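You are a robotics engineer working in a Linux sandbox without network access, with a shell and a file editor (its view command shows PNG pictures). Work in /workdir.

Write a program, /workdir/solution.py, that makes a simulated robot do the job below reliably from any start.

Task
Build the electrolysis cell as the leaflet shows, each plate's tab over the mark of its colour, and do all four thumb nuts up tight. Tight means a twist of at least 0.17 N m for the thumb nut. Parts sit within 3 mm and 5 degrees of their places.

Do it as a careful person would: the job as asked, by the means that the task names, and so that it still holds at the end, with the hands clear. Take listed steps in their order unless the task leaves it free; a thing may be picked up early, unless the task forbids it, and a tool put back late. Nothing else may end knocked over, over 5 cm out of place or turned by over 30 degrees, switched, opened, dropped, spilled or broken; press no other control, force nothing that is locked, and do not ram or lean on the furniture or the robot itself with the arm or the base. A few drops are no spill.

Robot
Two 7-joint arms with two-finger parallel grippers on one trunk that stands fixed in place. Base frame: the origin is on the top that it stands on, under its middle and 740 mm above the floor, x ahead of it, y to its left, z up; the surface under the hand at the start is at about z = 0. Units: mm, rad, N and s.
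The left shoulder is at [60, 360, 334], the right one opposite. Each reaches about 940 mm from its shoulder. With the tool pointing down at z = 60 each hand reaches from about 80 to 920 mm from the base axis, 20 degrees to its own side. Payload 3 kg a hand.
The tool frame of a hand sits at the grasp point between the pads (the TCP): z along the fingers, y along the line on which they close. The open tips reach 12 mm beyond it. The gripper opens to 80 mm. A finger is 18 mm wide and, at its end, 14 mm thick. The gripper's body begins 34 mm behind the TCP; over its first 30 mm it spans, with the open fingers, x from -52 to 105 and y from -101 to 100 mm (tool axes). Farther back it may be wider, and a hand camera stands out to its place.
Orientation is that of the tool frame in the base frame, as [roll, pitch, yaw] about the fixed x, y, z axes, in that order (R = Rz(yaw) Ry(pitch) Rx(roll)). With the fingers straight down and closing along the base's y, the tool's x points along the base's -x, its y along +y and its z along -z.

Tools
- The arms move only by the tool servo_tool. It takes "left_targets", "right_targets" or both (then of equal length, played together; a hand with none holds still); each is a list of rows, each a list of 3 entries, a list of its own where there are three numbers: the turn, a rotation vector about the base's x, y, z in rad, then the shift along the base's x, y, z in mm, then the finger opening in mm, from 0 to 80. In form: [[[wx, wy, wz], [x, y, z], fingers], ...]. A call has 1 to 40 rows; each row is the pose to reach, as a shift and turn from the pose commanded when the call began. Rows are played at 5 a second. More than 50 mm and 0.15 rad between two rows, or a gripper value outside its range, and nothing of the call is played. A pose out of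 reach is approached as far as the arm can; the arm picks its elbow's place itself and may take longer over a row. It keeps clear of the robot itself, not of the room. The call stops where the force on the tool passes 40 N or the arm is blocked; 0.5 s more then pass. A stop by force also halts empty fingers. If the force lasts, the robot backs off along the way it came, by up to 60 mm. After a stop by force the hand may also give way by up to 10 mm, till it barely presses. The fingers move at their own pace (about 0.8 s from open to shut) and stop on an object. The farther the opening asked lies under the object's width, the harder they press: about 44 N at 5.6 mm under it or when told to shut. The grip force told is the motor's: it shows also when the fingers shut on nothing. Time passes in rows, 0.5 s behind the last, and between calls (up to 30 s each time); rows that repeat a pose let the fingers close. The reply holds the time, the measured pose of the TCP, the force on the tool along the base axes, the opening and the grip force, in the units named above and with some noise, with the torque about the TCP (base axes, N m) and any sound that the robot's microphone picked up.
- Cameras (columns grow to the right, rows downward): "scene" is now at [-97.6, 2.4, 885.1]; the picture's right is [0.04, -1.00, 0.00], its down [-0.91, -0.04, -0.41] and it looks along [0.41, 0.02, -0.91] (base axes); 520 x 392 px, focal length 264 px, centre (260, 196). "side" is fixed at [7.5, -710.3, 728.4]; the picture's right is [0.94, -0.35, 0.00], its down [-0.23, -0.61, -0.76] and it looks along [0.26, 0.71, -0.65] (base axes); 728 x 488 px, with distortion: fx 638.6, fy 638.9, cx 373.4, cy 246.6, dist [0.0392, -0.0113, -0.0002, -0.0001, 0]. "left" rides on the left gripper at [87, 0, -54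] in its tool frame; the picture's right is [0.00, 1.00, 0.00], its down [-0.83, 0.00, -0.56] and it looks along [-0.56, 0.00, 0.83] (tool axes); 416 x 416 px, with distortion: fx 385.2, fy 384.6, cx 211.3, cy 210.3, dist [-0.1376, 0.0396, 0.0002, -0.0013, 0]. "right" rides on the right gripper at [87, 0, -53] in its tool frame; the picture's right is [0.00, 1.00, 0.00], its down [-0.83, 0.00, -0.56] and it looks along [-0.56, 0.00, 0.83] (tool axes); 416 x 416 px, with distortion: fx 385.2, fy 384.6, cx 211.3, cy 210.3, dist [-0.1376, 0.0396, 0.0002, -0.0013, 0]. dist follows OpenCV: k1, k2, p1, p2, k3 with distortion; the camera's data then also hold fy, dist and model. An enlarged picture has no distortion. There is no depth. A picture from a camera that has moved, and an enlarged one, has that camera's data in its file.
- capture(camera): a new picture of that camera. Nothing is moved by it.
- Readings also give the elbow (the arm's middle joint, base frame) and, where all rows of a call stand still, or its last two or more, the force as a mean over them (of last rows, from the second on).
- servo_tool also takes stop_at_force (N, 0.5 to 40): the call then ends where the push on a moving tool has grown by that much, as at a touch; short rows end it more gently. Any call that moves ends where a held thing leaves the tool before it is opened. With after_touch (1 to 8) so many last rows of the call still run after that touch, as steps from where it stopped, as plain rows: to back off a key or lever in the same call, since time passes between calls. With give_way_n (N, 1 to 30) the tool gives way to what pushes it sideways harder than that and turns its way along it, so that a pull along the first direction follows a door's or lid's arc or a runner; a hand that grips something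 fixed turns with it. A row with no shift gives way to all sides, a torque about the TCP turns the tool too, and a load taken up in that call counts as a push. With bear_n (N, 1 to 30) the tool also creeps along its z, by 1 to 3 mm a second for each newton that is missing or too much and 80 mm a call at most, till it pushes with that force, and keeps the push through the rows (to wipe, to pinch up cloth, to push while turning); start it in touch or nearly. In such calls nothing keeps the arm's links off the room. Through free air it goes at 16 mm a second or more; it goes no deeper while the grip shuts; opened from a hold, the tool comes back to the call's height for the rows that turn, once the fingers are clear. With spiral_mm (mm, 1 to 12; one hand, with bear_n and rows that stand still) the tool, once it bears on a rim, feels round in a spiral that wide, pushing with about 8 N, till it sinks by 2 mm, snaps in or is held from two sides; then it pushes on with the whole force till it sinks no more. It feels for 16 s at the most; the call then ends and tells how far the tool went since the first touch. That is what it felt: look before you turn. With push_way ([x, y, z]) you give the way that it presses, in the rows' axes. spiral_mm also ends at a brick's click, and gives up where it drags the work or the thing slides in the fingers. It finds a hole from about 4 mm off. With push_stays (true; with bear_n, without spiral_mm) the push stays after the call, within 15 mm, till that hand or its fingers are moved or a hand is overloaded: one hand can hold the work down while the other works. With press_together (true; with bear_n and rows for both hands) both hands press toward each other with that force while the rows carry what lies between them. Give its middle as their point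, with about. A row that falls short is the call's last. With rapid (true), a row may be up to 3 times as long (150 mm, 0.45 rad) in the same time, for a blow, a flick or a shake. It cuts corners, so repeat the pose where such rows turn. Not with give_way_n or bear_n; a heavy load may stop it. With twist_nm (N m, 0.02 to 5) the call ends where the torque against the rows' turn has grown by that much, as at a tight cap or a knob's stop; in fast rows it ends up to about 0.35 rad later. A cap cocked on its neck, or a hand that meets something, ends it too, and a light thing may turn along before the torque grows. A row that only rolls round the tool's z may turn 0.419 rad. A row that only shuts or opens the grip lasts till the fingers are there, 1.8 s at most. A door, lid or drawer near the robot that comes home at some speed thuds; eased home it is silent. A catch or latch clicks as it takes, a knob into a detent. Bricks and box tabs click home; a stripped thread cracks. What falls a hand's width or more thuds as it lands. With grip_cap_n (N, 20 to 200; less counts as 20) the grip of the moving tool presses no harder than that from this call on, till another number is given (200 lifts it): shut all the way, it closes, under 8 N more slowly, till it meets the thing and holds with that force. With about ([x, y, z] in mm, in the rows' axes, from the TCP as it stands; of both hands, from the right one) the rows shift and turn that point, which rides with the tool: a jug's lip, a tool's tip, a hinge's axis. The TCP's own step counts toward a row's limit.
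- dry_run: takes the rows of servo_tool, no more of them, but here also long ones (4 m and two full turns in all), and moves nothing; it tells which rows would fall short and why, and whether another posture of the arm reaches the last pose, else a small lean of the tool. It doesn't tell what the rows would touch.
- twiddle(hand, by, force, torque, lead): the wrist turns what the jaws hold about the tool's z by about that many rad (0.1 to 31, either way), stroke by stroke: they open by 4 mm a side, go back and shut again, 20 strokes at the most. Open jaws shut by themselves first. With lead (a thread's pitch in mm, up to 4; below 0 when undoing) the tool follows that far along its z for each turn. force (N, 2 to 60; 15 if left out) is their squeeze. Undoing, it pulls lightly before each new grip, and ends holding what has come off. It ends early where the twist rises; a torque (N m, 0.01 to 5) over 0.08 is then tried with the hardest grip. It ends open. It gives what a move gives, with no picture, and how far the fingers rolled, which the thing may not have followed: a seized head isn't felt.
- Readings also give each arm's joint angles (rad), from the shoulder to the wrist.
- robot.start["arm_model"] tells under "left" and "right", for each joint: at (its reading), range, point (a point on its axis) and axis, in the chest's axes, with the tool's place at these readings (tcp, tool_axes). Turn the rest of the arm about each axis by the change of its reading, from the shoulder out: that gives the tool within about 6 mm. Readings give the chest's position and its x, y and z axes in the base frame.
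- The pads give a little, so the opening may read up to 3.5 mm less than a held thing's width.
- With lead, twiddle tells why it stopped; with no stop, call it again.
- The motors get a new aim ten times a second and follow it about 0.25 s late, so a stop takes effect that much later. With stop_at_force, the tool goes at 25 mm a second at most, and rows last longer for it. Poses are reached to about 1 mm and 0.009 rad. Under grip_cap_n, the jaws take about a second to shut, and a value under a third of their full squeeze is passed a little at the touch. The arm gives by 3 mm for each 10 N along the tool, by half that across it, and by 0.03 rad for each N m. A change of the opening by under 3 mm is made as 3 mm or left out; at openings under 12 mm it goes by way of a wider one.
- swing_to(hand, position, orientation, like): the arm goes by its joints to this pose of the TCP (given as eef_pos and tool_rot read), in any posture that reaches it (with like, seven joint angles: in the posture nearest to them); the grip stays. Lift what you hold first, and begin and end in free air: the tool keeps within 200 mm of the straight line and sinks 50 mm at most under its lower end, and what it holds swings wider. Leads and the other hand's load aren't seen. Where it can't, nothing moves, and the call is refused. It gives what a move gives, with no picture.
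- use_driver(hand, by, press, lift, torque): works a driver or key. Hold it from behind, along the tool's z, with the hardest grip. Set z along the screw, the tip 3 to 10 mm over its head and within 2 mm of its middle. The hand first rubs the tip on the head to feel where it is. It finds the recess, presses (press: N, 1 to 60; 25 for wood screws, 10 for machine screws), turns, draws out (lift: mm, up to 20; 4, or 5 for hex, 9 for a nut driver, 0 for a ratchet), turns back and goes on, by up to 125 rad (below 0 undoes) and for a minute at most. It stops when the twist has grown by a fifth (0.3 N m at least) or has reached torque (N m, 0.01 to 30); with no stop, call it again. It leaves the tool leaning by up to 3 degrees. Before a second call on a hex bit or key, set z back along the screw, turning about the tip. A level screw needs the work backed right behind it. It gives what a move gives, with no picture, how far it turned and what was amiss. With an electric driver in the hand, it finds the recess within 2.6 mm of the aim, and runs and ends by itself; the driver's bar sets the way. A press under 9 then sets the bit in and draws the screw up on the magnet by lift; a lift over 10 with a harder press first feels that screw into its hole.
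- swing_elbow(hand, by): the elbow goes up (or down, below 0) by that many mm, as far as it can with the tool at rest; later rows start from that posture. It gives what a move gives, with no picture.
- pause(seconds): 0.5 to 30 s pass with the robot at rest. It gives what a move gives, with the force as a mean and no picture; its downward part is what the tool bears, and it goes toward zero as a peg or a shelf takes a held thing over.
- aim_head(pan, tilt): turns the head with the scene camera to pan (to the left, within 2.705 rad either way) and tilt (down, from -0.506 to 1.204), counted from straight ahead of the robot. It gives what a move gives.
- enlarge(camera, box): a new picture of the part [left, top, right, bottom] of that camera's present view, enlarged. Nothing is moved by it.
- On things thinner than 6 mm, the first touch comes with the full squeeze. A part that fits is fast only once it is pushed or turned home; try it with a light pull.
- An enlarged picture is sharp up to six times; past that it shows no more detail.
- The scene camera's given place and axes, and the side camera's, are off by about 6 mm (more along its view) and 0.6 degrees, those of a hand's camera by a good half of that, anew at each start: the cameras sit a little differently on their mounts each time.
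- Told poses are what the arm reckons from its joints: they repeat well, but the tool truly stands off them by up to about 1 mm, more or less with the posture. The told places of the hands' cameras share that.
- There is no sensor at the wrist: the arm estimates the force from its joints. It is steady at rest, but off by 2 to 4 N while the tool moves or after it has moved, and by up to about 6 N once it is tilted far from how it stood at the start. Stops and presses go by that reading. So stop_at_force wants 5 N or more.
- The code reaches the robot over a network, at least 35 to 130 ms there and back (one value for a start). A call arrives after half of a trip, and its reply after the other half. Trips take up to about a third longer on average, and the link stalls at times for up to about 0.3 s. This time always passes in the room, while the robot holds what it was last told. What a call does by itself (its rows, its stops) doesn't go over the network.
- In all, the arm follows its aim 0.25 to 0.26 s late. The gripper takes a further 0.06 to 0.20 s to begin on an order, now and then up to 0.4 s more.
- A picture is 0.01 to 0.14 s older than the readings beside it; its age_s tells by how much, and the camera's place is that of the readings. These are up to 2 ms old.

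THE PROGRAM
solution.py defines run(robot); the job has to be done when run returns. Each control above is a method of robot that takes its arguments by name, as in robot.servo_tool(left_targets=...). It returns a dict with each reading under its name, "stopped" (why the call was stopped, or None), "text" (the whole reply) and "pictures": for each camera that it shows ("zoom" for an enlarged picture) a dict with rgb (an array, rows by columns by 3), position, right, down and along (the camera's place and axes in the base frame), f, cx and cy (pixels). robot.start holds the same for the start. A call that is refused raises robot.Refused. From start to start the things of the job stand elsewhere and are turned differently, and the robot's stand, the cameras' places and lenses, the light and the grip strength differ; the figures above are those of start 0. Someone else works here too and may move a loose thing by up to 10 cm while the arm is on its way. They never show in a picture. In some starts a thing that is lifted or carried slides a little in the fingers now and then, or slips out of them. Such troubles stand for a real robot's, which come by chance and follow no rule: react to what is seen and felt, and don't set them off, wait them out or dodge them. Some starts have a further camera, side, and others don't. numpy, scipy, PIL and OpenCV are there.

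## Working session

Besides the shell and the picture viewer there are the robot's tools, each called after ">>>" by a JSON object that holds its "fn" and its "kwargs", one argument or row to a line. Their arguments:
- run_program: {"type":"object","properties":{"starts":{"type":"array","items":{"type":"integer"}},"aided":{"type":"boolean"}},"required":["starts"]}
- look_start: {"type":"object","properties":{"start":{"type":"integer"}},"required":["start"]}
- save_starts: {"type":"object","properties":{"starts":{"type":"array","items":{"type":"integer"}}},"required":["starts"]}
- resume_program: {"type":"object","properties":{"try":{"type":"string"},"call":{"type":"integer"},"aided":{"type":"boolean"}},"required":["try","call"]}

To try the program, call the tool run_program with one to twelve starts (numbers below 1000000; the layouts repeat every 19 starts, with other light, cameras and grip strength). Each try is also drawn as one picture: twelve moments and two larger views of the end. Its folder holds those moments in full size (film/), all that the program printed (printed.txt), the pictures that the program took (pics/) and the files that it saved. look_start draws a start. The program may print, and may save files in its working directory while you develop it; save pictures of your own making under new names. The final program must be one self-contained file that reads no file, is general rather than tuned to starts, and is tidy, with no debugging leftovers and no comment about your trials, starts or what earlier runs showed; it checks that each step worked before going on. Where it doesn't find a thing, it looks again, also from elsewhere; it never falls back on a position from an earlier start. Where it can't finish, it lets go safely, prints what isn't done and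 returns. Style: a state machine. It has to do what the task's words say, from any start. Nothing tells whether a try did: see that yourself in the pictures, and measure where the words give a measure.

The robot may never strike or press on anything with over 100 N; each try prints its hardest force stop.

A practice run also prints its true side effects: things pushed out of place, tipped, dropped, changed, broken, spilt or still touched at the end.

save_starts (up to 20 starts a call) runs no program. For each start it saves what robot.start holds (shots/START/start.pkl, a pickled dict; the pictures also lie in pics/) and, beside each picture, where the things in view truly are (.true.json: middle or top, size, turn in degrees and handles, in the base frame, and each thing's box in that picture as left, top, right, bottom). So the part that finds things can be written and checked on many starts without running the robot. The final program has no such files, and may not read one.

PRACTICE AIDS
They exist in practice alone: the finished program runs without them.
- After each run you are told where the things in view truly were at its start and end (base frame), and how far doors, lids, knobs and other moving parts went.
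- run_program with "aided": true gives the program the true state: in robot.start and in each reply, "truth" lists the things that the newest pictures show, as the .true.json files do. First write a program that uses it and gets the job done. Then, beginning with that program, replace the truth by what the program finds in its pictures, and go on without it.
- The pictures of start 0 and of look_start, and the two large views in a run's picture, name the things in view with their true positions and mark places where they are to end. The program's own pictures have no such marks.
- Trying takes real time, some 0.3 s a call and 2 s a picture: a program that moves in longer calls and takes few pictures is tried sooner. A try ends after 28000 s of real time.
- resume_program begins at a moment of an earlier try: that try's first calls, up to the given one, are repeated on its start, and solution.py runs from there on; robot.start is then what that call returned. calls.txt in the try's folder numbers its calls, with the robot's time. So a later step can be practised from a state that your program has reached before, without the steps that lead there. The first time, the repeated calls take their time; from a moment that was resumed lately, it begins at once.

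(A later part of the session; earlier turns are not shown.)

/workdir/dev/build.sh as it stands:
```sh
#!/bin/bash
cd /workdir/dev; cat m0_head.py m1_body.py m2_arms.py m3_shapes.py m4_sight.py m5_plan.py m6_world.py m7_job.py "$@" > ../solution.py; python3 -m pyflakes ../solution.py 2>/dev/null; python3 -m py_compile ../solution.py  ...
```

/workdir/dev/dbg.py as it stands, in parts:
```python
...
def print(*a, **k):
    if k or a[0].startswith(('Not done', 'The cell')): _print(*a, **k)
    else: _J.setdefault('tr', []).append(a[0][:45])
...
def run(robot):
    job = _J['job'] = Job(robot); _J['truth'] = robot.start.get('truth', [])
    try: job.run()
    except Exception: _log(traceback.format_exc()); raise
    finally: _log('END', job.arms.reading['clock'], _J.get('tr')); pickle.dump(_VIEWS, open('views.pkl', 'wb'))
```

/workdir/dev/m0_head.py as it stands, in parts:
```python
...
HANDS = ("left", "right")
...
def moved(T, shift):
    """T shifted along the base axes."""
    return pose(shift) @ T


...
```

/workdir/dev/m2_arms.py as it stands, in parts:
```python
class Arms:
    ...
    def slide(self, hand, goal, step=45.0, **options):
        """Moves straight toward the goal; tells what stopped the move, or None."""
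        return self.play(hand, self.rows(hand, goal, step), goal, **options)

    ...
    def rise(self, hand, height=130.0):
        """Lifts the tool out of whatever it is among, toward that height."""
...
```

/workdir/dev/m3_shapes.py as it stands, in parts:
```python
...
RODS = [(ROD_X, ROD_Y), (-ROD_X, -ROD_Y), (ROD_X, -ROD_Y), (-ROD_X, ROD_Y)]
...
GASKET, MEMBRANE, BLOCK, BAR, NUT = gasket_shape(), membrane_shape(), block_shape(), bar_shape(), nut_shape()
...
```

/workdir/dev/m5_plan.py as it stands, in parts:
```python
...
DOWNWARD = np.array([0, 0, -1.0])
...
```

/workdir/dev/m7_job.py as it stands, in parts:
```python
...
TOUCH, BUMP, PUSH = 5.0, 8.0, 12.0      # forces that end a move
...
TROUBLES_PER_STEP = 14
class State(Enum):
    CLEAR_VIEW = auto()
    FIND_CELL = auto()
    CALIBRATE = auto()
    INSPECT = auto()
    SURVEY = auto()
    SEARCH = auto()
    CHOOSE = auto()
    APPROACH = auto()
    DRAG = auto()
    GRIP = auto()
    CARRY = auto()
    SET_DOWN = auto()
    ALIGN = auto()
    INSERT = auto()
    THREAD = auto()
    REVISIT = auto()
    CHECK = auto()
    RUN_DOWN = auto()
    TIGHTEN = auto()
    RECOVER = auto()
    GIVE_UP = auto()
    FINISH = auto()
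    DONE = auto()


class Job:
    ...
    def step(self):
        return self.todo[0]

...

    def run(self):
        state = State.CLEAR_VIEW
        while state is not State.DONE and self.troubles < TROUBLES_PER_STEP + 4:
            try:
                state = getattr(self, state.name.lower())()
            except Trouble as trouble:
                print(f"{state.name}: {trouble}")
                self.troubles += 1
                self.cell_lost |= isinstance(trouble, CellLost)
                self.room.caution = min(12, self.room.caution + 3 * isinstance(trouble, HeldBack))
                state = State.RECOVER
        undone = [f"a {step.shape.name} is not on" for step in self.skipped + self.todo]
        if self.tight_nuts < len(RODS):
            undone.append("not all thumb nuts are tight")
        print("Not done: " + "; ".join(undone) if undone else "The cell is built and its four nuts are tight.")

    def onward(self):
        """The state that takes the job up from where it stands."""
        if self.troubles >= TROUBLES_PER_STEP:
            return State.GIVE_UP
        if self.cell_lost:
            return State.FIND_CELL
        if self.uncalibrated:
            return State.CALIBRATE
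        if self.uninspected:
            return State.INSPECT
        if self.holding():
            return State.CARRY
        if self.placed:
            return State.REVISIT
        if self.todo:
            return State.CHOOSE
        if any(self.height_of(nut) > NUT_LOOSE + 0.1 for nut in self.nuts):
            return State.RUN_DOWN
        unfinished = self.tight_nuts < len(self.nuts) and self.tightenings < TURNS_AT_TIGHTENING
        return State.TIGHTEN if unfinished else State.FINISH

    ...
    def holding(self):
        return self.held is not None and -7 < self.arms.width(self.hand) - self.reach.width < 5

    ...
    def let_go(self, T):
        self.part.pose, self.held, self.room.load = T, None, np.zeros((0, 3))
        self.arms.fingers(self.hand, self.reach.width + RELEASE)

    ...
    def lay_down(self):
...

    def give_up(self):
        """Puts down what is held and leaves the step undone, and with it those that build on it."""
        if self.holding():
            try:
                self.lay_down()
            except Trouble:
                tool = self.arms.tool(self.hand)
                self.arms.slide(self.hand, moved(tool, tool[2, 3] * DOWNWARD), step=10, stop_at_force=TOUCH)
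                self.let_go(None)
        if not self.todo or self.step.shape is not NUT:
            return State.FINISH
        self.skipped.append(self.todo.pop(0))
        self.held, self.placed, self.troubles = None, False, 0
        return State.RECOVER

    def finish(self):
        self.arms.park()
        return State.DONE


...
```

```bash
cd /workdir/dev; cat m0_head.py m2_arms.py; cat dbg.py
```

```text
"""Builds the electrolysis cell: five sheets, the top block, two clamp bars and four thumb nuts.

The head camera finds things roughly. The hand cameras, calibrated on the cell's coloured marks,
fit edge models of the parts before each grip, in the grip, and after each part is put on.
Lengths are in mm, angles in rad; a pose is a 4 x 4 matrix in the base frame.
"""
import copy
import heapq
import itertools
import math
from dataclasses import dataclass, field, replace
from enum import Enum, auto

import cv2
import numpy as np
from scipy.spatial.transform import Rotation

HANDS = ("left", "right")
OTHER = {"left": "right", "right": "left"}


class Trouble(Exception):
    """A step did not work out; the state machine decides what to try next."""


class Refusal(Trouble):
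    """The robot refused a call and did not move."""


class HeldBack(Trouble):
    """The robot ended a move short of its goal, to keep clear of itself."""


# ---------------------------------------------------------------- poses

def pose(shift=(0, 0, 0), turn=(0, 0, 0)):
    """The pose with this position and rotation vector."""
    T = np.eye(4)
    T[:3, :3] = Rotation.from_rotvec(np.array(turn, float)).as_matrix()
    T[:3, 3] = shift
    return T


def flat(x, y, z, yaw):
    return pose((x, y, z), (0, 0, yaw))


def moved(T, shift):
    """T shifted along the base axes."""
    return pose(shift) @ T


def inverse(T):
    return np.linalg.inv(T)


def carry(T, points):
    return np.asarray(points, float) @ T[:3, :3].T + T[:3, 3]


def turn_of(R):
    return Rotation.from_matrix(R[:3, :3]).as_rotvec()


def euler_of(T):
    """Roll, pitch and yaw."""
    return [math.atan2(T[2, 1], T[2, 2]), math.atan2(-T[2, 0], math.hypot(T[0, 0], T[1, 0])), yaw_of(T)]


def yaw_of(T):
    return math.atan2(T[1, 0], T[0, 0])


def tilt_of(T):
    return math.acos(min(1.0, abs(T[2, 2])))


def apart(A, B):
    """The distance and the angle between two poses."""
    return np.linalg.norm(A[:3, 3] - B[:3, 3]), np.linalg.norm(turn_of(A @ inverse(B)))


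def between(A, B, share):
    T = pose(turn=share * turn_of(B @ inverse(A))) @ A
    T[:3, 3] = A[:3, 3] + share * (B[:3, 3] - A[:3, 3])
    return T


DOWN = pose(turn=(math.pi, 0, 0))
HALF_TURN = pose(turn=(0, 0, math.pi))



class Arms:
    """The robot's controls, in terms of poses."""

    def __init__(self, robot, room):
        self.robot, self.room, self.reading = robot, room, robot.start
        self.opening = {hand: 80.0 for hand in HANDS}
        self.aim = {hand: self.tool(hand) for hand in HANDS}

    def call(self, control, **arguments):
        try:
            reply = getattr(self.robot, control)(**arguments)
        except self.robot.Refused as refusal:
            raise Refusal(f"{control} was refused: {refusal}") from refusal
        if "left_eef_pos" in reply:
            self.reading = reply
        return reply

    def tool(self, hand):
        T = pose(self.reading[f"{hand}_eef_pos"])
        T[:3, :3] = Rotation.from_euler("xyz", self.reading[f"{hand}_tool_rot"]).as_matrix()
        return T

    def joints(self, hand):
        return np.array(self.reading[f"{hand}_joint angles"], float)

    def width(self, hand):
        return self.reading[f"{hand}_gripper_width"]

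    def squeezing(self, hand):
        """Whether the fingers are shut on something."""
        return self.width(hand) > self.opening[hand] + 4

    def drive(self, hand, control, goal, arguments):
        """Calls a control that moves the hand, and keeps track of the pose that the arm is told to hold."""
        reply = self.call(control, **arguments)
        tool, stopped = self.tool(hand), reply["stopped"]
        arrived = goal is not None and stopped is None and apart(tool, goal)[0] < 2.5
        self.aim[hand] = between(goal, tool, 0.3) if arrived else tool
        if "left the tool" in (stopped or ""):
            raise Trouble("the part slipped out of the fingers")
        return stopped

    def play(self, hand, rows, goal=None, **options):
        """Plays rows that lead to the goal; tells why they were stopped, or None."""
        return self.drive(hand, "servo_tool", goal, {f"{hand}_targets": rows, **options})

    def rows(self, hand, goal, step=45.0):
        """The rows of a straight move from the present pose."""
        tool = self.aim[hand]
        shift, turn = goal[:3, 3] - tool[:3, 3], turn_of(goal @ inverse(tool))
        count = min(38, max(1, math.ceil(np.linalg.norm(shift) / step), math.ceil(np.linalg.norm(turn) / 0.14)))
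        return [[(turn * n / count).tolist(), (shift * n / count).tolist(), self.opening[hand]]
                for n in range(1, count + 1)]

    def still(self, hand, count):
        return [[[0, 0, 0], [0, 0, 0], self.opening[hand]]] * count

    def slide(self, hand, goal, step=45.0, **options):
        """Moves straight toward the goal; tells what stopped the move, or None."""
        return self.play(hand, self.rows(hand, goal, step), goal, **options)

    def move(self, hand, goal, step=45.0, **options):
        """Moves straight to the goal through what should be free air."""
        stopped = self.slide(hand, goal, step, **options)
        if stopped:
            raise Trouble(f"the {hand} hand did not get where it should: {stopped}")
        if apart(self.tool(hand), goal)[0] > 6:
            raise HeldBack(f"the {hand} hand fell short")

    def settle(self, hand, goal, tolerance):
        """Corrects the tool's pose until it is that near the goal, as far as the arm allows."""
        for _ in range(4):
            distance, angle = apart(self.tool(hand), goal)
            if distance < tolerance and angle < tolerance / 50:
                break
            self.move(hand, goal)

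    def roll(self, hand, angle, sink=0.0, step=0.4, **options):
        """Turns the upright tool clockwise, as seen from above, and lowers it meanwhile."""
        count = math.ceil(abs(angle) / step)
        rows = [[[0, 0, -angle * n / count], [0, 0, -sink * n / count], self.opening[hand]] for n in range(1, count + 1)]
        stopped = self.play(hand, rows, moved(self.aim[hand] @ flat(0, 0, 0, angle), (0, 0, -sink)), **options)
        if stopped:
            raise Trouble(f"the {hand} wrist was stopped in its turn: {stopped}")

    def fingers(self, hand, opening, **options):
        self.opening[hand] = float(np.clip(opening, 0, 80))
        self.play(hand, self.still(hand, 1), self.aim[hand], **options)

    def swing(self, hand, q):
        T = tool_poses(hand, q)[0]
        stopped = self.drive(hand, "swing_to", None, dict(
            hand=hand, position=T[:3, 3].tolist(), orientation=euler_of(T), like=q.tolist()))
        if stopped:
            raise Trouble(f"the {hand} arm was stopped on its way: {stopped}")

    def travel(self, hand, q):
        """Brings the arm to a posture through free air."""
        goal, barred = tool_poses(hand, q)[0], []
        distance, angle = apart(self.tool(hand), goal)
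        path = follow(hand, self.joints(hand), goal) if distance < 200 and angle < 0.8 else None
        if path is not None and abs(path[-1] - q).max() < 0.25:
            if self.room.way_clear(hand, np.r_[[self.joints(hand)], path], self.joints(OTHER[hand])):
                return self.move(hand, goal)
        while len(barred) < 5:
            for stop in self.room.route(hand, self.joints(hand), q, self.joints(OTHER[hand]), barred):
                try:
                    self.swing(hand, stop)
                except Refusal:
                    barred.append((self.joints(hand), stop))
                    break
            else:
                return
        raise Trouble(f"the {hand} arm finds no way")

    def rise(self, hand, height=130.0):
        """Lifts the tool out of whatever it is among, toward that height."""
        missing = height - self.tool(hand)[2, 3]
        if missing > 40:
            self.slide(hand, moved(self.tool(hand), (0, 0, 35)), step=12)
            missing -= 35
        q = self.room.above(hand, self.joints(hand), missing) if missing > 10 else None
        if q is not None:
            self.slide(hand, tool_poses(hand, q)[0], step=30)

    def park(self, hands=HANDS):
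        for hand in hands:
            if apart(self.tool(hand), tool_poses(hand, PARKED)[0])[0] > 15:
                self.rise(hand)
                self.travel(hand, PARKED)

    def engage(self, hand, q):
        """Brings one arm to a posture, with the other one out of its way."""
        self.park([OTHER[hand]])
        self.travel(hand, q)

    def retreat(self, reach, distance):
        """Draws the tool back the way it came, and on upward."""
        hand, high = reach.hand, tool_poses(reach.hand, reach.high)[0]
        self.move(hand, moved(self.aim[hand], -distance * reach.way), step=12)
        if apart(self.tool(hand), high)[1] < 0.3:
            self.slide(hand, high, step=30)
        else:
            self.rise(hand, high[2, 3])


import pickle, time, traceback
_F = open('log.txt', 'w'); _VIEWS = []; _J = {}; _N = [0]
np.set_printoptions(precision=1, suppress=True, linewidth=200)
def _log(*a): print(*a, file=_F, flush=True)
_NAMES = {'cell gasket':GASKET,'anode plate':ANODE,'cathode plate':CATHODE,'membrane frame':MEMBRANE,'top cell block':BLOCK,'clamp bar':BAR,'thumb nut':NUT,'cell base':CELL,'leaflet':LEAFLET}
def _tpose(t):
    T=flat(*t['centre'],math.radians(t['yaw'])); n=t['name']
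    if 'anode' in n: T=T@flat(12,0,0,math.pi)
    if 'cathode' in n: T=T@flat(-12,0,0,0)
    if 'bar' in n: T=T@flat(0,0,0,math.pi/2)
    if 'base' in n: T[2,3]=0
    if n=='leaflet': T=T@flat(0,-96.5,-133,math.pi/2)
    return T
def _ps(T): return 'None' if T is None else '(%.1f %.1f %.1f y%.0f t%.0f)' % (*T[:3,3], math.degrees(yaw_of(T)), math.degrees(math.acos(np.clip(T[2,2],-1,1))))
def _vs(shape, T):
    ts = [t for t in _J.get('truth', []) if getattr(_NAMES.get(t['name']),'name',0)==shape.name]
    if not ts or T is None: return ''
    t = min(ts, key=lambda t: math.dist(_tpose(t)[:3,3], T[:3,3]))
    return ' err%s tt%s' % (T[:3,3]-_tpose(t)[:3,3], t['tilt'])
_call = Arms.call
def _logged(self, control, **a):
    _N[0] += 1
    try: r = _call(self, control, **a)
    except Trouble as e: _log('  #%d' % _N[0], control, 'REFUSED', str(e)[:200]); raise
    if r.get('truth'): _J['truth'] = r['truth']
    h = a.get('hand') or ('left' if 'left_targets' in a else 'right' if 'right_targets' in a else None)
    if h:
        ex = [l[:100] for l in r['text'].split('\n') if l and not l.startswith(('left','right','chest','head','clock','truth','stop'))]
        o = {k:v for k,v in a.items() if k not in ('hand','left_targets','right_targets','position','orientation','like')}
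        T = self.tool(h)
        _log('  #%d' % _N[0], r['clock'], control[:5], h[0], o or '', T[:3,3], 'y%.0f t%.0f' % (math.degrees(yaw_of(T)), math.degrees(tilt_of(T))), 'w', r[h+'_gripper_width'], 'g', r[h+'_gripper_force'], 'F', r[h+'_wrist_force'], 'Mz', r[h+'_moment'][2], (r['stopped'] or '')[:70], ex or '')
    return r
Arms.call = _logged
_look = Eyes.look
def _looked(self, hand):
    v = _look(self, hand); j = _J['job']
    _VIEWS.append(dict(n=_N[0], hand=hand, rgb=np.uint8(np.clip(v.rgb,0,255)), told=v.told, mount=v.camera.mount, focal=v.focal, centre=v.centre, known=np.packbits(v.known), grain=v.grain, tool=self.arms.tool(hand), width=self.arms.width(hand), truth=_J.get('truth'), state=_J['state'], cell=j.room.cell, held=j.held, part=j.part and (j.part.shape.name, j.part.pose), built=[(t.shape.name,t.pose.copy()) for t in j.world.built], loose=[(t.shape.name,t.pose) for t in j.world.loose], fixtures=[(t.shape.name,t.pose) for t in j.world.trays+[j.world.leaflet]]))
    _log('  look', len(_VIEWS)-1, hand[0])
    return v
Eyes.look = _looked
def _wrapfit(name):
    f = globals()[name]
    def g(shape, *a, **k):
        _J['depth'] = _J.get('depth', 0) + 1
        try: out = f(shape, *a, **k)
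        finally: _J['depth'] -= 1
        if not _J['depth']:
            for T, s in (out if name == 'search' else [out]): _log('   ', name, shape.name, _ps(T), '%.2f' % s, _vs(shape, T))
        return out
    globals()[name] = g
for _n in ('search', 'locate', 'best_fit', 'fit'): _wrapfit(_n)
def _wrapstate(name):
    f = getattr(Job, name)
    def g(self):
        _J['state'] = name; t0 = time.process_time()
        _log(name.upper(), self.todo[0].shape.name if self.todo else '', 12-len(self.todo))
        try: out = f(self)
        except Trouble as e: _log('TROUBLE', name, e); raise
        except Exception: _log(traceback.format_exc()); raise
        r = self.reach
        if name in ('choose','approach','carry','align') and r: _log('   plan', r.hand, _ps(r.tool), 'c%.1f w%.1f o%.0f' % (r.cost, r.width, r.opening), 'floor'*int(r.on_floor), '' if r.shift is None else r.shift, 'part', self.part and _ps(self.part.pose), 'held', _ps(self.held), 'cpu%.0f' % (time.process_time()-t0))
        return out
    setattr(Job, name, g)
for _s in State:
    if hasattr(Job, _s.name.lower()): _wrapstate(_s.name.lower())
_stroke = Job.stroke
def _stroked(self, nut, angle, squeeze, steps=1):
    t = _stroke(self, nut, angle, squeeze, steps); _log('   STROKE nut', [n is nut for n in self.nuts].index(True), 'a%.1f twist %.2f h%.2f' % (t[0], t[1], self.height_of(nut))); return t
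Job.stroke = _stroked
_print = print
def print(*a, **k):
    if k or a[0].startswith(('Not done', 'The cell')): _print(*a, **k)
    else: _J.setdefault('tr', []).append(a[0][:45])
_route = Room.route
def _routed(self, hand, start, goal, other, barred=()):
    try: return _route(self, hand, start, goal, other, barred)
    except Trouble: _log('   NOROUTE', hand, np.round(start,2).tolist(), np.round(goal,2).tolist(), np.round(other,2).tolist()); raise
Room.route = _routed
def run(robot):
    job = _J['job'] = Job(robot); _J['truth'] = robot.start.get('truth', [])
    try: job.run()
    except Exception: _log(traceback.format_exc()); raise
    finally: _log('END', job.arms.reading['clock'], _J.get('tr')); pickle.dump(_VIEWS, open('views.pkl', 'wb'))
```

```bash
cd /workdir/dev; cat m6_world.py; sed -n 1,400p m5_plan.py
```

```text
# ---------------------------------------------------------------- what is where

HEAD_TILT = 1.13
TABLE_AREA = ((370, 0), (350, 600))     # middle and reach
ROBOT_FEET = (((0, 0), 55), ((60, 360), 100), ((60, -360), 100))    # middles and radii
CALIBRATION_VIEWS = [flat(25, 0, 185, -1.2), flat(25, 0, 185, 1.2), flat(85, 15, 185, 0), flat(15, -15, 125, 0)]


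class Eyes:
    """Takes views with the head's camera and with those of the hands."""

    def __init__(self, arms):
        self.arms = arms
        self.cameras = {name: Camera() for name in ("scene", *HANDS)}
        self.seats = {hand: inverse(arms.tool(hand)) @ told_pose(arms.reading["pictures"][hand]) for hand in HANDS}

    def look(self, hand):
        self.arms.call("pause", seconds=0.5)
        picture = self.arms.call("capture", camera=hand)["pictures"][hand]
        tool, gap = self.arms.tool(hand), self.arms.width(hand) / 2
        pad = gap + 1.5 if self.arms.squeezing(hand) else gap - 2
        fingers = [box((-12, 12), (side * pad, side * (gap + 32)), (-34, 14)).at(tool) for side in (-1, 1)]
        return View(self.cameras[hand], [picture], fingers, told=tool @ self.seats[hand])

    def overview(self, pan):
        """The table and the leaflet from the head, pieced together from enlarged pictures."""
        self.arms.park()
        self.arms.call("aim_head", pan=pan, tilt=HEAD_TILT)
        whole = self.arms.call("capture", camera="scene")["pictures"]["scene"]
        tiles = []
        for xs, ys in itertools.product(((-20, 330), (330, 760)), ((-600, -200), (-200, 200), (200, 600))):
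            top = LEAFLET_HEIGHT if xs[0] > 0 and sum(ys) == 0 else 0
            seen = carry(inverse(told_pose(whole)), box(xs, ys, (0, top)).corners())
            pixels = seen[:, :2] / seen[:, 2:] * whole["f"] + (whole["cx"], whole["cy"])
            frame = np.r_[np.maximum(pixels.min(0) - 2, 0), np.minimum(pixels.max(0) + 2, whole["rgb"].shape[1::-1])]
            tiles.append(self.arms.call("enlarge", camera="scene", box=[int(n) for n in frame])["pictures"]["zoom"])
        return View(self.cameras["scene"], tiles, focal=950)


@dataclass(eq=False)
class Thing:
    shape: Shape
    pose: np.ndarray = None     # None while it is not known
    seen_close: bool = False
    missed_grips: int = 0
    leads: list = field(default_factory=list)   # where to search for it while it is missing
    portrait: View = None       # of a fixture, the first view in which a hand's camera found it

    @property
    def place(self):
        return self.pose[:3, 3]


class CellLost(Trouble):
    """A hand's camera does not show the cell where it was."""


def convincing(shape):
    """The least score with which a hand's view shows such a thing."""
    return 0.33 if shape in (BLOCK, NUT) else 0.42


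def off_the_table(shape):
    """The shape as it looks before other things: the clear block shows its tint only against the table."""
    return shape.without_colours() if shape is BLOCK else shape


def sliding_along(eye, T, rise):
    """T raised by that much along the line of sight from the eye."""
    sight = eye - T[:3, 3]
    return moved(T, sight * rise / sight[2])


def standing(eye, T):
    """The pose T, seen from the eye, of a thing that stands on the table."""
    return flat(*sliding_along(eye, T, -T[2, 3])[:3, 3], yaw_of(T))


def bulk_of(things):
    return [solid for thing in things if thing.pose is not None for solid in thing.shape.bulk(thing.pose)]


def outside(points, circles):
    """Which points lie, seen from above, in none of the circles."""
    free = np.ones(np.shape(points)[:-1], bool)
    for middle, radius in circles:
        free &= np.linalg.norm(points[..., :2] - middle[:2], axis=-1) > radius
    return free


def table_places(height, step):
    places = grid((*TABLE_AREA[0], height), TABLE_AREA[1], step)
    return places[outside(places, ROBOT_FEET)]


class World:
    """Where the things are, as far as the views have shown it."""

    def __init__(self, room):
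        self.room = room
        self.leaflet, self.trays = Thing(LEAFLET), [Thing(SHEET_TRAY), Thing(BAR_TRAY)]
        self.loose = [Thing(step.shape) for step in assembly()]
        self.built = []     # with their poses in the cell's frame
        self.mirages = []   # things from the head's views that a closer look did not bear out

    def known(self, without=None):
        return [thing for thing in self.loose if thing.pose is not None and thing is not without]

    def unknown(self, shape):
        return [thing for thing in self.loose if thing.pose is None and thing.shape is shape]

    def forget(self, part):
        if not part.seen_close:
            self.mirages.append(replace(part))
        part.pose, part.seen_close, part.leads = None, False, [np.r_[part.place[:2], 10]]

    def built_things(self):
        return [Thing(thing.shape, self.room.cell @ thing.pose) for thing in self.built]

    def on_cell(self, T):
        return math.dist(T[:2, 3], self.room.cell[:2, 3]) < 60 and T[2, 3] > STACK_FOOT

    def cell_boxes(self):
        """The cell as far as it is built, and the leaflet."""
        return (bulk_of([Thing(CELL, self.room.cell)] + self.built_things())
                + [solid.grown(3) for solid in bulk_of([self.leaflet])])

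    def boxes(self, without=None):
        return self.cell_boxes() + bulk_of(self.trays + self.known(without))

    def cell_clutter(self):
        return Clutter(self.cell_boxes(), self.room.cell[:3, 3])

    # -- from the head

    def find_cell(self, view):
        """Finds the leaflet and the cell's base."""
        if self.leaflet.pose is None:
            T, score = search(LEAFLET, view, grid((520, 0, 0), (130, 250), 6), 2, 0.2)[0]
            if score < 0.4:
                raise Trouble("the leaflet is not to be seen")
            self.leaflet.pose = self.room.leaflet = standing(view.eye, T)
        shape = CELL.with_parts(self.built, (BAR, NUT))
        T, score = search(shape, view.without(bulk_of([self.leaflet])), table_places(0, 7), 3)[0]
        if score < 0.3:
            raise Trouble("the cell's base is not to be seen")
        self.room.cell = standing(view.eye, T)

    def survey(self, view):
        """Finds the trays and parts whose places are not known."""
        view = view.without([solid.grown(3) for solid in bulk_of([self.leaflet] + self.built_things())])
        for tray in self.trays:
            if tray.pose is None:
                T, score = search(tray.shape, view, table_places(0, 7), 2, 0.2)[0]
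                tray.pose = standing(view.eye, T) if score > 0.3 else None
        for shape in (GASKET, ANODE, MEMBRANE, CATHODE, BAR, NUT, BLOCK):
            missing = self.unknown(shape)
            if missing:
                taken = self.rivals(shape) + [thing for thing in self.mirages if thing.shape is shape]
                if shape is BLOCK:
                    taken += [Thing(CELL, self.room.cell)] + [t for t in self.known() if t.shape not in (BAR, NUT)]
                found = self.candidates(shape, view, table_places(12, 5 if shape in (BAR, NUT) else 7), len(missing), taken)
                for part, (T, score) in zip(missing, found):
                    if score > 0.3:
                        part.pose, part.leads = self.rested(part, T, view.eye, 25), []

    def rivals(self, shape, without=None):
        """The other things of this shape that lie in plain sight."""
        built = self.built_things() if shape in (BAR, NUT) else []
        return [thing for thing in self.known(without) + built if thing.shape is shape]

    def masked(self, view, rivals):
        """The view, blind to the rivals and to the leaflet with its drawings."""
        return view.without([solid.grown(1) for solid in bulk_of(rivals + [self.leaflet])])

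    @staticmethod
    def candidates(shape, view, places, count, taken):
        """The likeliest poses among the places for things of this shape, apart from the taken ones."""
        circles = [(thing.place, 18 if shape is NUT else 25) for thing in taken] + list(ROBOT_FEET)
        places = places[outside(places, circles) & view.shows(places)]
        found = search(shape, view, places, count + 2) if len(places) else []
        return [(T, score) for T, score in found if outside(T[:3, 3], circles)]

    def rested(self, part, T, eye, doubt):
        """The pose T, moved along the line of sight to where the part lies on something."""
        shape, T = part.shape, tidied(part.shape, T)
        if T[2, 2] > 0.9985:
            T = flat(*T[:3, 3], yaw_of(T) if shape.turns else 0)
        floors = [thing.shape.boxes[0].at(thing.pose) for thing in self.trays + [Thing(CELL, self.room.cell)]
                  if thing.pose is not None]
        gaps = [Clutter(boxes, T[:3, 3]).leeway(shape.bulk(T)) for boxes in (floors, self.boxes(part))]
        gap = gaps[0] if gaps[0] < 0 else min(gaps, key=abs)
        return sliding_along(eye, T, -gap) if gap < doubt and (abs(gap) < doubt or gaps[0] < 0) else T

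    # -- from a hand

    def hunt(self, part, view, point):
        """Looks around the point, also on the cell, for a part whose place is not known."""
        shape, rivals = part.shape, self.rivals(part.shape)
        levels = [grid((*point[:2], 10), 150, 5)]
        if math.dist(point[:2], self.room.cell[:2, 3]) < 150:
            levels += [grid(self.room.cell[:3, 3] + (0, 0, height), 70, 4) for height in (35, 55, 75)]
        masked = self.masked(view, rivals)
        found = [entry for places in levels for entry in self.candidates(shape, masked, places, 1, rivals)]
        T, score = max(found, key=lambda entry: entry[1], default=(None, 0))
        if score >= convincing(shape):
            part.pose, part.seen_close, part.leads = self.rested(part, T, view.eye, 6), True, []

    def sight(self, part, view, reach, spread, heights=None):
        """Looks for the part within reach of where it is thought to be; tells whether it is there."""
        rivals = [thing for thing in self.rivals(part.shape, part) if math.dist(thing.place, part.place) > 20]
        T, score = locate(part.shape, [self.masked(view, rivals) if reach > 30 else view], part.pose, reach, spread, heights)
        if score < convincing(part.shape) or any(math.dist(thing.place, T[:3, 3]) < 10 for thing in rivals):
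            return False
        part.pose, part.seen_close = self.rested(part, T, view.eye, 3.5), True
        return True

    def sight_around(self, part, view):
        """Looks for the part at its place and then around it, and takes in its neighbours as well."""
        if not (self.sight(part, view, 24, 0.35) or self.sight(part, view, 120, math.pi, (5, 20))):
            return False
        for thing in self.known(part):
            if math.dist(thing.place, part.place) < 130 and view.shows(thing.place[None])[0] and not thing.seen_close:
                self.sight(thing, view, 15, 0.2)
        for fixture in self.trays + [self.leaflet]:
            if fixture.pose is not None and min(off_slab(part.place, b.pose, b.half) for b in bulk_of([fixture])) < 70:
                self.refit_fixture(fixture, view)
        part.pose = self.rested(part, part.pose, view.eye, 3.5)
        return True

    def refit_fixture(self, fixture, view):
        view = view.without(bulk_of(self.known()))
        views, steps = ([view, fixture.portrait], (0,)) if fixture.portrait else ([view], range(-9, 10, 3))
        starts = [fixture.pose @ pose((x, y, 0)) for x in steps for y in steps]
        T, score = best_fit(fixture.shape, starts, views, (4, 4, 0.1, 0.001, 0.001, 0.01), 3)
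        if score > 0.4:
            fixture.pose, fixture.portrait = T, views[-1]
            self.room.leaflet = self.leaflet.pose

    def sight_cell(self, view, blocks=()):
        """Measures the cell's pose; blocks hide parts of it. The bars have play, so they only guide the fit."""
        whole = CELL.with_parts(self.built, (BAR, NUT))
        outline, before = whole.without_colours(), self.room.cell
        starts = [before @ pose((x, y, 0)) for x in (-4, 0, 4) for y in (-4, 0, 4)]
        T, score = best_fit(outline, starts, [view], LEVEL, 3, blocks)
        if score < (0.33 if apart(T, before)[0] < 1.5 else 0.45):
            rough, _ = locate(whole, [view.without(blocks[:1])], before, 110, 0.8)
            T, score = fit(outline, standing(view.eye, rough), [view], LEVEL, 3, blocks)
            if score < 0.5:
                raise CellLost("the cell is not where it was")
        exact = CELL.with_parts(self.built, (NUT,)).without_colours()
        T, _ = fit(exact, T, [view], (0.7, 0.7, 0.1, 0.001, 0.001, 0.015), 1.0, blocks)
        self.room.cell = flat(*T[:2, 3], 0, yaw_of(T))

    def sight_on_guides(self, shape, seat, view):
        """The pose of a part that is on the pins or rods over this seat, or None if none shows there."""
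        starts = [self.room.cell @ seat @ pose((0, 0, z)) for z in (0, 3, 6, 10, 15, 22)]
        slack = (0.3, 0.3, 5, 0.02, 0.02, 0.02) if shape is NUT else (0.7, 0.7, 5, 0.1, 0.1, 0.02)
        T, score = best_fit(off_the_table(shape), starts, [view], slack, 2.5)
        return T if score > 0.48 else None


# ---------------------------------------------------------------- planning grips

TIP = 12.0              # how far the fingertips reach beyond the TCP
TIP_GAP = 0.7           # what they keep free of a surface below them
LOW_LOOK, HOVER, HIGH_LOOK = 45.0, 25.0, 65.0
RELEASE = 8.0           # how far the fingers open to let a part go
DETOUR = 9.0            # the cost of setting a part down and taking it anew
DOWNWARD = np.array([0, 0, -1.0])
TABLE = box((-300, 1000), (-1000, 1000), (-50, 0))
PITCHES = (0, -0.2, 0.2, -0.35, 0.35, -0.47, 0.47, -0.6, 0.6)
PAD_HEIGHT = 19.0       # how far above the fingertips the pads still hold
DRAGS, NUDGES = (20.0, 30.0, 60.0, 110.0), (24.0, 16.0, 32.0)
STROKE = 3.6            # the turn of the wrist on a nut, where there is room for it
NUT_HELD = DOWN @ pose((0, 0, -7))
NUT_UPRIGHT = -0.994    # a held nut's axis along the tool's z, at the least
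CAMERA_PLACE, CAMERA_SIGHT = np.array([87, 0, -54]), np.array([-0.45, 0, 0.893])


def gripper(tool, closed, opened):
    """The room that the gripper takes, with a margin, while the fingers go between two openings."""
    boxes = [box((-27, 27), (-103, 103), (-100, -31.5)), box((-34, 34), (-103, 103), (-100, -55)),
             box((-54, 0), (-24, 24), (-100, -43)), box((0, 80), (-10, 10), (-100, -55)),
             Box(pose(CAMERA_PLACE, (0, -0.59, 0)), np.full(3, 16.0))]
    for side in (-1, 1):
        for x, thickness, z in ((10.5, 15, (-7, TIP + TIP_GAP)), (12, 22, (-20, -7)), (12, 29, (-32, -20))):
            boxes.append(box((-x, x), (side * (closed / 2 - 1), side * (opened / 2 + thickness)), z))
    return [solid.at(tool) for solid in boxes]


def corners_of(boxes):
    return np.concatenate([solid.corners() for solid in boxes])


def first_hit(points, way, boxes):
    """How far the points can go along the way before one of them enters a box."""
< truncated lines 300-346 >
..., 0, foot + 4, yaw * math.pi / 2) for yaw in (1, -1)], ROD_TOP, 9))
    for x, y in RODS:
        steps.append(Step(NUT, [flat(x, y, NUT_SEAT, yaw * math.pi / 6) for yaw in range(12)], ROD_TOP, 1))
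    return steps


def tidied(shape, T):
    """The same pose by the part's symmetry: face up, or for a nut with its y level."""
    if shape is NUT:
        return T @ flat(0, 0, 0, math.atan2(T[2, 1], T[2, 0]))
    return T @ DOWN if T[2, 2] < 0 else T


@dataclass
class Reach:
    """A pose of a hand's tool, the way in which the tool comes to it, and the posture above it."""
    hand: str
    tool: np.ndarray
    cost: float
    way: np.ndarray = field(default_factory=DOWNWARD.copy)
    width: float = 0.0      # of the part between the fingers
    opening: float = 0.0    # of the fingers around it
    on_floor: bool = False
    shift: np.ndarray = None    # the way along which shut fingers then move the part
    high: np.ndarray = None

    def back(self, distance):
        return moved(self.tool, -distance * self.way)

    def alike(self, other):
        return (other is not None and self.hand == other.hand and (self.shift is None) == (other.shift is None)
                and math.dist(self.tool[:3, 3], other.tool[:3, 3]) < 25
                and (self.tool[:3, :3] * other.tool[:3, :3]).sum() > 1 + 2 * math.cos(0.25))

    def same_spots(self, other):
        """Whether the fingers, of either hand, come down at the same spots."""
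        return math.dist(self.tool[:2, 3], other.tool[:2, 3]) < 7 and abs(self.tool[:3, 1] @ other.tool[:3, 1]) > 0.95


class Planner:
    """Chooses how parts are taken, put on the cell and set down."""

    def __init__(self, room, joints):
        self.room, self.joints = room, joints
        self.failed, self.outlooks = [], []     # what not to try again in the same way

    def cheapest(self, options, distance, extra=None, like=None):
        """The option that costs least with its posture, of those that the tool can draw back from.

        Options like an earlier plan are favoured, and those like a failed one are shunned.
        """
        for option in options:
            option.cost += sum(1.5 * option.alike(other) + 2 * option.same_spots(other) for other in self.failed)
            option.cost -= 1.5 * option.alike(like)
        best = None
        for option in sorted(options, key=lambda entry: entry.cost):
            limit = best.cost - 0.1 if best else math.inf
            if option.cost >= limit:
                break
            q, cost = self.room.posture(option.hand, option.tool, self.joints(option.hand))
            cost += option.cost
            if extra and cost < limit:
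                cost += extra(option, q)
            if cost >= limit:
                continue
            low = self.room.glide(option.hand, q, option.back(distance))
            high = None if low is None else self.room.above(option.hand, low, HIGH_LOOK)
            if high is not None:
                best = replace(option, cost=cost, high=high)
        return best

    def lookout(self, point, distance):
        """A hand's pose for a look at the point from that far, or None."""
        choices = []
        for hand, yaw, lean in itertools.product(HANDS, np.arange(12) * math.tau / 12, (0, -0.3, 0.3)):
            tool = flat(0, 0, 0, yaw) @ DOWN @ pose(turn=(0, lean, 0))
            tool[:3, 3] = point - tool[:3, :3] @ (CAMERA_PLACE + distance * CAMERA_SIGHT)
            q, cost = self.room.posture(hand, tool, self.joints(hand), travelling=True)
            if q is not None and not hidden(carry(tool, CAMERA_PLACE), point[None], LEAFLET.bulk(self.room.leaflet))[0]:
                again = sum(apart(tool, seen)[0] < 100 and apart(tool, seen)[1] < 1.2 for seen in self.outlooks)
                choices.append(Reach(hand, tool, cost + abs(lean + 0.15) + 3 * again, high=q))
        best = min(choices, key=lambda choice: choice.cost, default=None)
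        self.outlooks += [best.tool] if best else []
        return best

    def circuit(self, hand, stations):
        """Postures for looks at the cell from these stations, turned to the side that suits the arm best."""
        rounds = [[self.room.posture(hand, flat(*self.room.cell[:3, 3], n * math.tau / 8) @ station @ DOWN, None, True)
                   for station in stations] for n in range(8)]
        best = min(rounds, key=lambda stops: sum(min(cost, 20) for _, cost in stops))
        return [q for q, _ in best if q is not None]

    def placing(self, step, hand, held, width, clutter, like=None):
        """How the hand, with the part at held in its frame, puts it on the cell; None if it can't."""
        if held[2, 2] > (NUT_UPRIGHT if step.shape is NUT else -0.85):
            return None
        if step.shape is NUT:
            held = pose(held[:3, 3]) @ DOWN
        options = []
        for seat in step.seats:
            tool = self.room.cell @ seat @ inverse(held)
            lift = max(0, -clutter.leeway(gripper(tool, width, width + RELEASE)))
            if lift <= step.highest:
                options.append(Reach(hand, moved(tool, (0, 0, lift)), 0.04 * lift, width=width))
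        return self.cheapest(options, HOVER, self.turning_cost if step.shape is NUT else None, like)

    def turning_cost(self, option, q):
        forth = self.room.roll_range(option.hand, q)[1]
        return math.inf if forth < 1.2 else 0.8 * max(0, STROKE - forth)

    def turning(self, place):
        """How a hand best takes a nut that is on its rod at this place in the cell's frame, to turn it on."""
        tools = [self.room.cell @ flat(*place, n * math.tau / 12) @ inverse(NUT_HELD) for n in range(12)]
        return self.cheapest([Reach(hand, tool, 0.0) for tool in tools for hand in HANDS], HOVER, self.turning_cost)

    def grips(self, shape, T, clutter):
        """The grips with which the fingers can close on the part at T."""
        for hold in shape.holds:
            solid = hold.solid.at(T)
            along, closing = solid.pose[:3, :2].T
            if abs(closing[2]) > (0.25 if shape is NUT else 0.75):
                continue
            lines = [closing]
            if abs(closing[2]) > 0.03 and shape is not NUT:
                lines.append(closing * (1, 1, 0) / math.hypot(*closing[:2]))
            wires = solid.wires()
            for line, sign in itertools.product(lines, (1, -1)):
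                side = np.cross(sign * line, DOWNWARD) / math.hypot(*line[:2])
                plumb = np.c_[side, sign * line, np.cross(side, sign * line)]
                up = T[:3, 2] @ plumb
                square = np.clip(math.atan2(-up[0], -up[2]), -0.8, 0.8)
                for pitch, offset in itertools.product([p for p in PITCHES if abs(p - square) > 0.05] + [square], hold.offsets):
                    tool = pose(solid.pose[:3, 3] + offset * along)
                    tool[:3, :3] = plumb @ pose(turn=(0, pitch, 0))[:3, :3]
                    askew = math.acos(np.clip(-tool[:3, 2] @ T[:3, 2], -1, 1)) + math.acos(min(1, line @ closing))
                    cost = hold.cost + 0.04 * abs(offset) + tilt_of(tool) + 3 * askew
                    yield from self.closing_on(wires, hold.bite, Reach("", tool, cost, way=plumb[:, 2]), clutter)

    @staticmethod
    def closing_on(wires, bite, grip, clutter):
        """Centres the tool on a hold and lowers it as far as is good or the clutter lets it."""
        points = carry(inverse(grip.tool), wires)
        points = points[abs(points[:, 0]) < 8]
        low, high = points[:, 1].min(), points[:, 1].max()
        tops = [points[abs(points[:, 1] - y) < 0.9, 2].min() for y in (low, high)]
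        bite = min(bite, max(4, bite - abs(tops[0] - tops[1]) / 2))
        tool = grip.tool @ pose((0, (low + high) / 2, max(tops) + bite - TIP))
        for play in (5, 2.5):
            opening = high - low + 2 * play
            short = max(0, -clutter.leeway(gripper(tool, high - low, opening), grip.way))
            if 1.5 < bite - short < PAD_HEIGHT - abs(tops[0] - tops[1]) and opening < 79:
                cost = grip.cost + 0.15 * min(short, 8) + 1.5 / (bite - short) + 0.3 * (5 - play)
                yield replace(grip, tool=moved(tool, -short * grip.way), cost=cost, width=high - low,
                              opening=opening, on_floor=bite - short < 4)
            if not short:
                break

    def picking(self, step, T, boxes, cell_clutter, like=None):
        """The best grip on the part at T, with an eye to putting it on the cell; None if there is none."""
        onward = {}

        def placing_cost(option, q):
            held = inverse(option.tool) @ T
            if step.shape is NUT and held[2, 2] < NUT_UPRIGHT:
                held = NUT_HELD
            key = (option.hand, *np.round(held[:3, 3] / 4), *np.round(held[:3, :3].ravel() * 12))
            if key not in onward:
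                placing = self.placing(step, option.hand, held, option.width, cell_clutter)
                onward[key] = min(placing.cost, DETOUR - 1) if placing else DETOUR
            return onward[key]

        grips = self.grips(step.shape, T, Clutter(boxes, T[:3, 3]))
        return self.cheapest([replace(grip, hand=hand) for grip in grips for hand in HANDS], LOW_LOOK, placing_cost, like)

    @staticmethod
    def drags(shape, T, clutter):
        """The shifts by which the part at T can be dragged, each with the pose and the points for the press.

        A sheet that leans steeply is pressed on its high side, which tips it level on what it leans on.
        """
        if shape.half[1] > 20 and abs(T[2, 1]) > 0.25:
            uphill = np.sign(T[2, 1])
            for length in NUDGES:
                shift = flat(0, 0, 0, yaw_of(T))[:3, 1] * uphill * length
                lying = clutter.resting(shape, moved(T, shift))
                if lying is not None and lying[2, 3] < T[2, 3] + 8:
                    yield shift, moved(lying, -shift), [(x, 0.85 * uphill, 1) for x in (0, -0.3, 0.3)]
        shifts = [flat(0, 0, 0, n * math.tau / 12)[:3, 0] * length for length in DRAGS for n in range(12)]
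        for shift in sorted(shifts, key=lambda s: 2 * np.linalg.norm(s) + math.dist(T[:3, 3] + s, TABLE_MIDDLE)):
            if min(clutter.leeway(shape.bulk(moved(T, n / 5 * shift))) for n in range(1, 6)) > -2.5:
                yield shift, T, [(x, y, 1) for x in (0, -0.7, 0.7) for y in (0, -0.6, 0.6)]

    def dragging(self, step, T, boxes, cell_clutter, like=None):
        """How to press on a part with shut fingers and drag it to where it can be gripped, or None."""
        shape, clutter = step.shape, Clutter(boxes, T[:3, 3], 260)

        def blocked(option, q):
            end = moved(option.tool, option.shift)
            leeway = min(clutter.leeway(gripper(tool, 2, 2)) for tool in (option.tool, end))
            return 0 if leeway > -2 and self.room.glide(option.hand, q, end) is not None else math.inf

        plans = []
        for shift, pressed, points in self.drags(shape, T, clutter):
            lying = clutter.resting(shape, moved(pressed, shift))
            grip = None if lying is None else self.picking(step, lying, boxes, cell_clutter)
            if grip is None:
                continue
            top, options = Clutter(shape.bulk(pressed), T[:3, 3]), []
            for point, n in itertools.product(carry(pressed, shape.half * points), range(12)):
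                tool = flat(*point, n * math.tau / 12) @ DOWN
                tool = moved(tool, (top.leeway(gripper(tool, 2, 2)) + TIP_GAP) * DOWNWARD)
                cost = DETOUR + 0.03 * math.dist(point[:2], T[:2, 3]) + 0.1 * (tool[2, 3] - T[2, 3] - TIP)
                options += [Reach(hand, tool, cost, shift=shift) for hand in HANDS]
            option = self.cheapest(options, LOW_LOOK, blocked, like)
            if option and pressed is not T:
                return option
            plans += [(grip.cost, option)] if option else []
            if len(plans) > 4:
                break
        return min(plans, key=lambda plan: plan[0])[1] if plans else None

    @staticmethod
    def release_pose(shape, held, width):
        """The tool's pose over a flat top at the origin that lets the part go as level and low as can be."""
        up = (DOWN @ held)[:3, 2]
        lean, axis = math.acos(np.clip(up[2], -1, 1)), np.array([up[1], -up[0], 0]) / (math.hypot(*up[:2]) + 1e-9)
        choices = []
        for angle in np.minimum(lean, np.arange(7) * 0.15):
            tool = pose(turn=angle * axis) @ DOWN
            tool = moved(tool, -(tool @ held)[:3, 3])
            part, fingers = (corners_of(boxes)[:, 2].min()
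                             for boxes in (shape.bulk(tool @ held), gripper(tool, width, width + RELEASE)))
            fall = max(0, part - fingers)
            choices.append((0.1 * fall + (fall / 14) ** 4 - 3 * angle, moved(tool, (0, 0, fall - part))))
        return min(choices, key=lambda choice: choice[0])[1]

    def setting_down(self, step, hand, held, width, boxes, cell_clutter):
        """How to lay the held part on a free spot where it is easy to take, and how it will lie there."""
        shape = step.shape
        release = self.release_pose(shape, held, width)
        half = abs(corners_of(shape.boxes)).max(0)
        level = flat(0, 0, half[2], yaw_of(release @ held))
        footprint = box((-half[0] - 12, half[0] + 12), (-half[1] - 24, half[1] + 24), (-half[2], half[2]))
        spots = grid((400, 0, 0), (210, 560), 35)
        here = tool_poses(hand, self.joints(hand))[0, :3, 3]
        costs = 6 * np.maximum(0, 100 - self.room.off_leaflet(spots))
        for place, near in [(self.room.cell, 180)] + [(failed.tool, 70) for failed in self.failed]:
            costs += 6 * np.maximum(0, near - np.linalg.norm((spots - place[:3, 3])[:, :2], axis=1))
        costs += np.linalg.norm(spots - here, axis=1) + np.linalg.norm(spots - TABLE_MIDDLE, axis=1)
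        for spot in spots[np.argsort(costs)]:
            clutter, options = Clutter(boxes, spot), []
            for yaw in np.arange(8) * math.tau / 8:
                place = flat(*spot, yaw)
                room_taken = footprint.at(place @ level)
                floor = -clutter.leeway([room_taken])
                even = all(first_hit(corner[None], DOWNWARD, clutter.boxes) + floor < 0.5
                           for corner in room_taken.corners()[::2]) and floor < 6
                tool = moved(place @ release, (0, 0, floor))
                if even and clutter.leeway(gripper(tool, width, width + RELEASE)) > -0.5:
                    options.append(Reach(hand, tool, 0.0, width=width))
            option = self.cheapest(options, LOW_LOOK)
            if option:
                lying = option.tool @ inverse(release) @ level
                again = self.picking(step, lying, boxes, cell_clutter)
                if again and again.cost < DETOUR:
                    return option, lying
        raise Trouble(f"there is no free spot to set the {shape.name} down")
```

```bash
cd /workdir/dev; cp -r ../dev ../dev_bak5; python3 - <<'E'
s=open('m7_job.py').read()
old=s[s.index("    def run(self):\n"):s.index("    def onward(self):")]
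new='''    def run(self):
        state = State.CLEAR_VIEW
        while state is not State.DONE:
            try:
                state = getattr(self, state.name.lower())()
            except (Trouble, ValueError, cv2.error) as trouble:     # the latter two: a view or a plan makes no sense
                print(f"{state.name}: {trouble}")
                state = State.DONE if state is State.ABANDON else self.after(trouble)
        undone = [f"{step.shape.name} not on" for step in self.skipped + self.todo]
        if self.tight_nuts < len(RODS):
            undone.append("thumb nuts not all tight")
        print("Not done: " + "; ".join(undone) if undone else "The cell is built and its four nuts are tight.")

    def after(self, trouble):
        """Takes note of a trouble; tells the state that deals with it."""
        self.troubles += 1
        self.cell_lost |= isinstance(trouble, CellLost)
        self.room.caution = min(12, self.room.caution + 3 * isinstance(trouble, HeldBack))
        return State.RECOVER if self.troubles < TROUBLES_PER_STEP + 4 else State.ABANDON

'''
s=s.replace(old,new)
s=s.replace("    GIVE_UP = auto()\n","    GIVE_UP = auto()\n    ABANDON = auto()\n")
old=s[s.index("    def give_up(self):"):s.index("    def finish(self):")]
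new='''    def put_down_here(self):
        """Lowers the held part until it touches something, and lets it go there."""
        tool = self.arms.tool(self.hand)
        self.arms.slide(self.hand, moved(tool, tool[2, 3] * DOWNWARD), step=10, stop_at_force=TOUCH)
        self.let_go(None)

    def give_up(self):
        """Puts down what is held and leaves the step undone, and with it those that build on it."""
        if self.holding():
            try:
                self.lay_down()
            except Trouble:
                self.put_down_here()
        if not self.todo or self.step.shape is not NUT:
            return State.FINISH
        self.skipped.append(self.todo.pop(0))
        self.held, self.placed, self.troubles = None, False, 0
        return State.RECOVER

    def abandon(self):
        """Ends the job where even giving up has failed."""
        if self.holding():
            self.put_down_here()
        for hand in HANDS:
            self.arms.rise(hand)
        return State.DONE

'''
s=s.replace(old,new)
open('m7_job.py','w').write(s)
E
./build.sh dbg.py; cat sm.py; cat ends.py; cat an14.py
```

```text
2472 ../solution.py
import sys,glob,re
for r in sys.argv[1:]:
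  for f in sorted(glob.glob(f'/workdir/runs/{r}*/log.txt')):
    out=[];step=None
    for n,l in enumerate(open(f),1):
        if l.startswith('TROUBLE'): out.append(f'\n   !{n}:'+l[8:].strip()[:90])
        elif l.startswith(('DRAG','SET_DOWN','SURVEY','SEARCH','GIVE_UP','REVISIT')): out.append(f'{l.split()[0].lower()}@{n}')
        elif l.startswith('END'): out.append('\n   '+' '.join(l.split()[:2]))
        elif 'Traceback' in l or 'NOROUTE' in l or 'REFUSED' in l or 'passed its limit' in l: out.append(f'\n   ?{n}:'+l.strip()[:150])
    print(f.split('/')[3],' '.join(out))
import sys,glob,cv2
from mont import mont
ims=[];lab=[]
for r in sys.argv[1:]:
  for d in sorted(glob.glob(f'/workdir/runs/{r}*')):
    f=sorted(glob.glob(d+'/film/*.png'))
    a,b=cv2.imread(f[1]),cv2.imread(f[-1]); h,w=a.shape[:2]; c=lambda im: im[int(h*.17):int(h*.72),int(w*.25):int(w*.75)]
    ims.append(cv2.hconcat([c(a),c(b)])); lab.append(d.split('/')[-1])
mont(ims,3,520,'/workdir/v/a.png',lab)
from lib import *
for f in sorted(glob.glob('/workdir/runs/02[3-9]*/views.pkl')+glob.glob('/workdir/runs/03*/views.pkl')+glob.glob('/workdir/runs/020*/views.pkl')+glob.glob('/workdir/runs/016*/views.pkl')):
    run=f.split('/')[3]; V=views(run); first={}; out=[]
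    for i,d in enumerate(V):
        for t in d.get('truth') or []:
            if t['name'] in('cell base','leaflet'):
                p=first.setdefault(t['name'],t)
                if math.dist(p['centre'],t['centre'])>6: out.append((i,t['name'],d['state'],p['centre'],t['centre'],p['yaw'],t['yaw'])); first[t['name']]=t
        if d['state']=='approach' and d['part'] and d['part'][1] is not None and d.get('truth'):
            c=[math.dist(tpose(t)[:2,3],d['part'][1][:2,3]) for t in d['truth'] if getattr(NAMES.get(t['name']),'name',0)==d['part'][0]]
            if not c or min(c)>22: out.append((i,d['part'][0],round(min(c,default=-1))))
    if out: print(run,out[:6])
```

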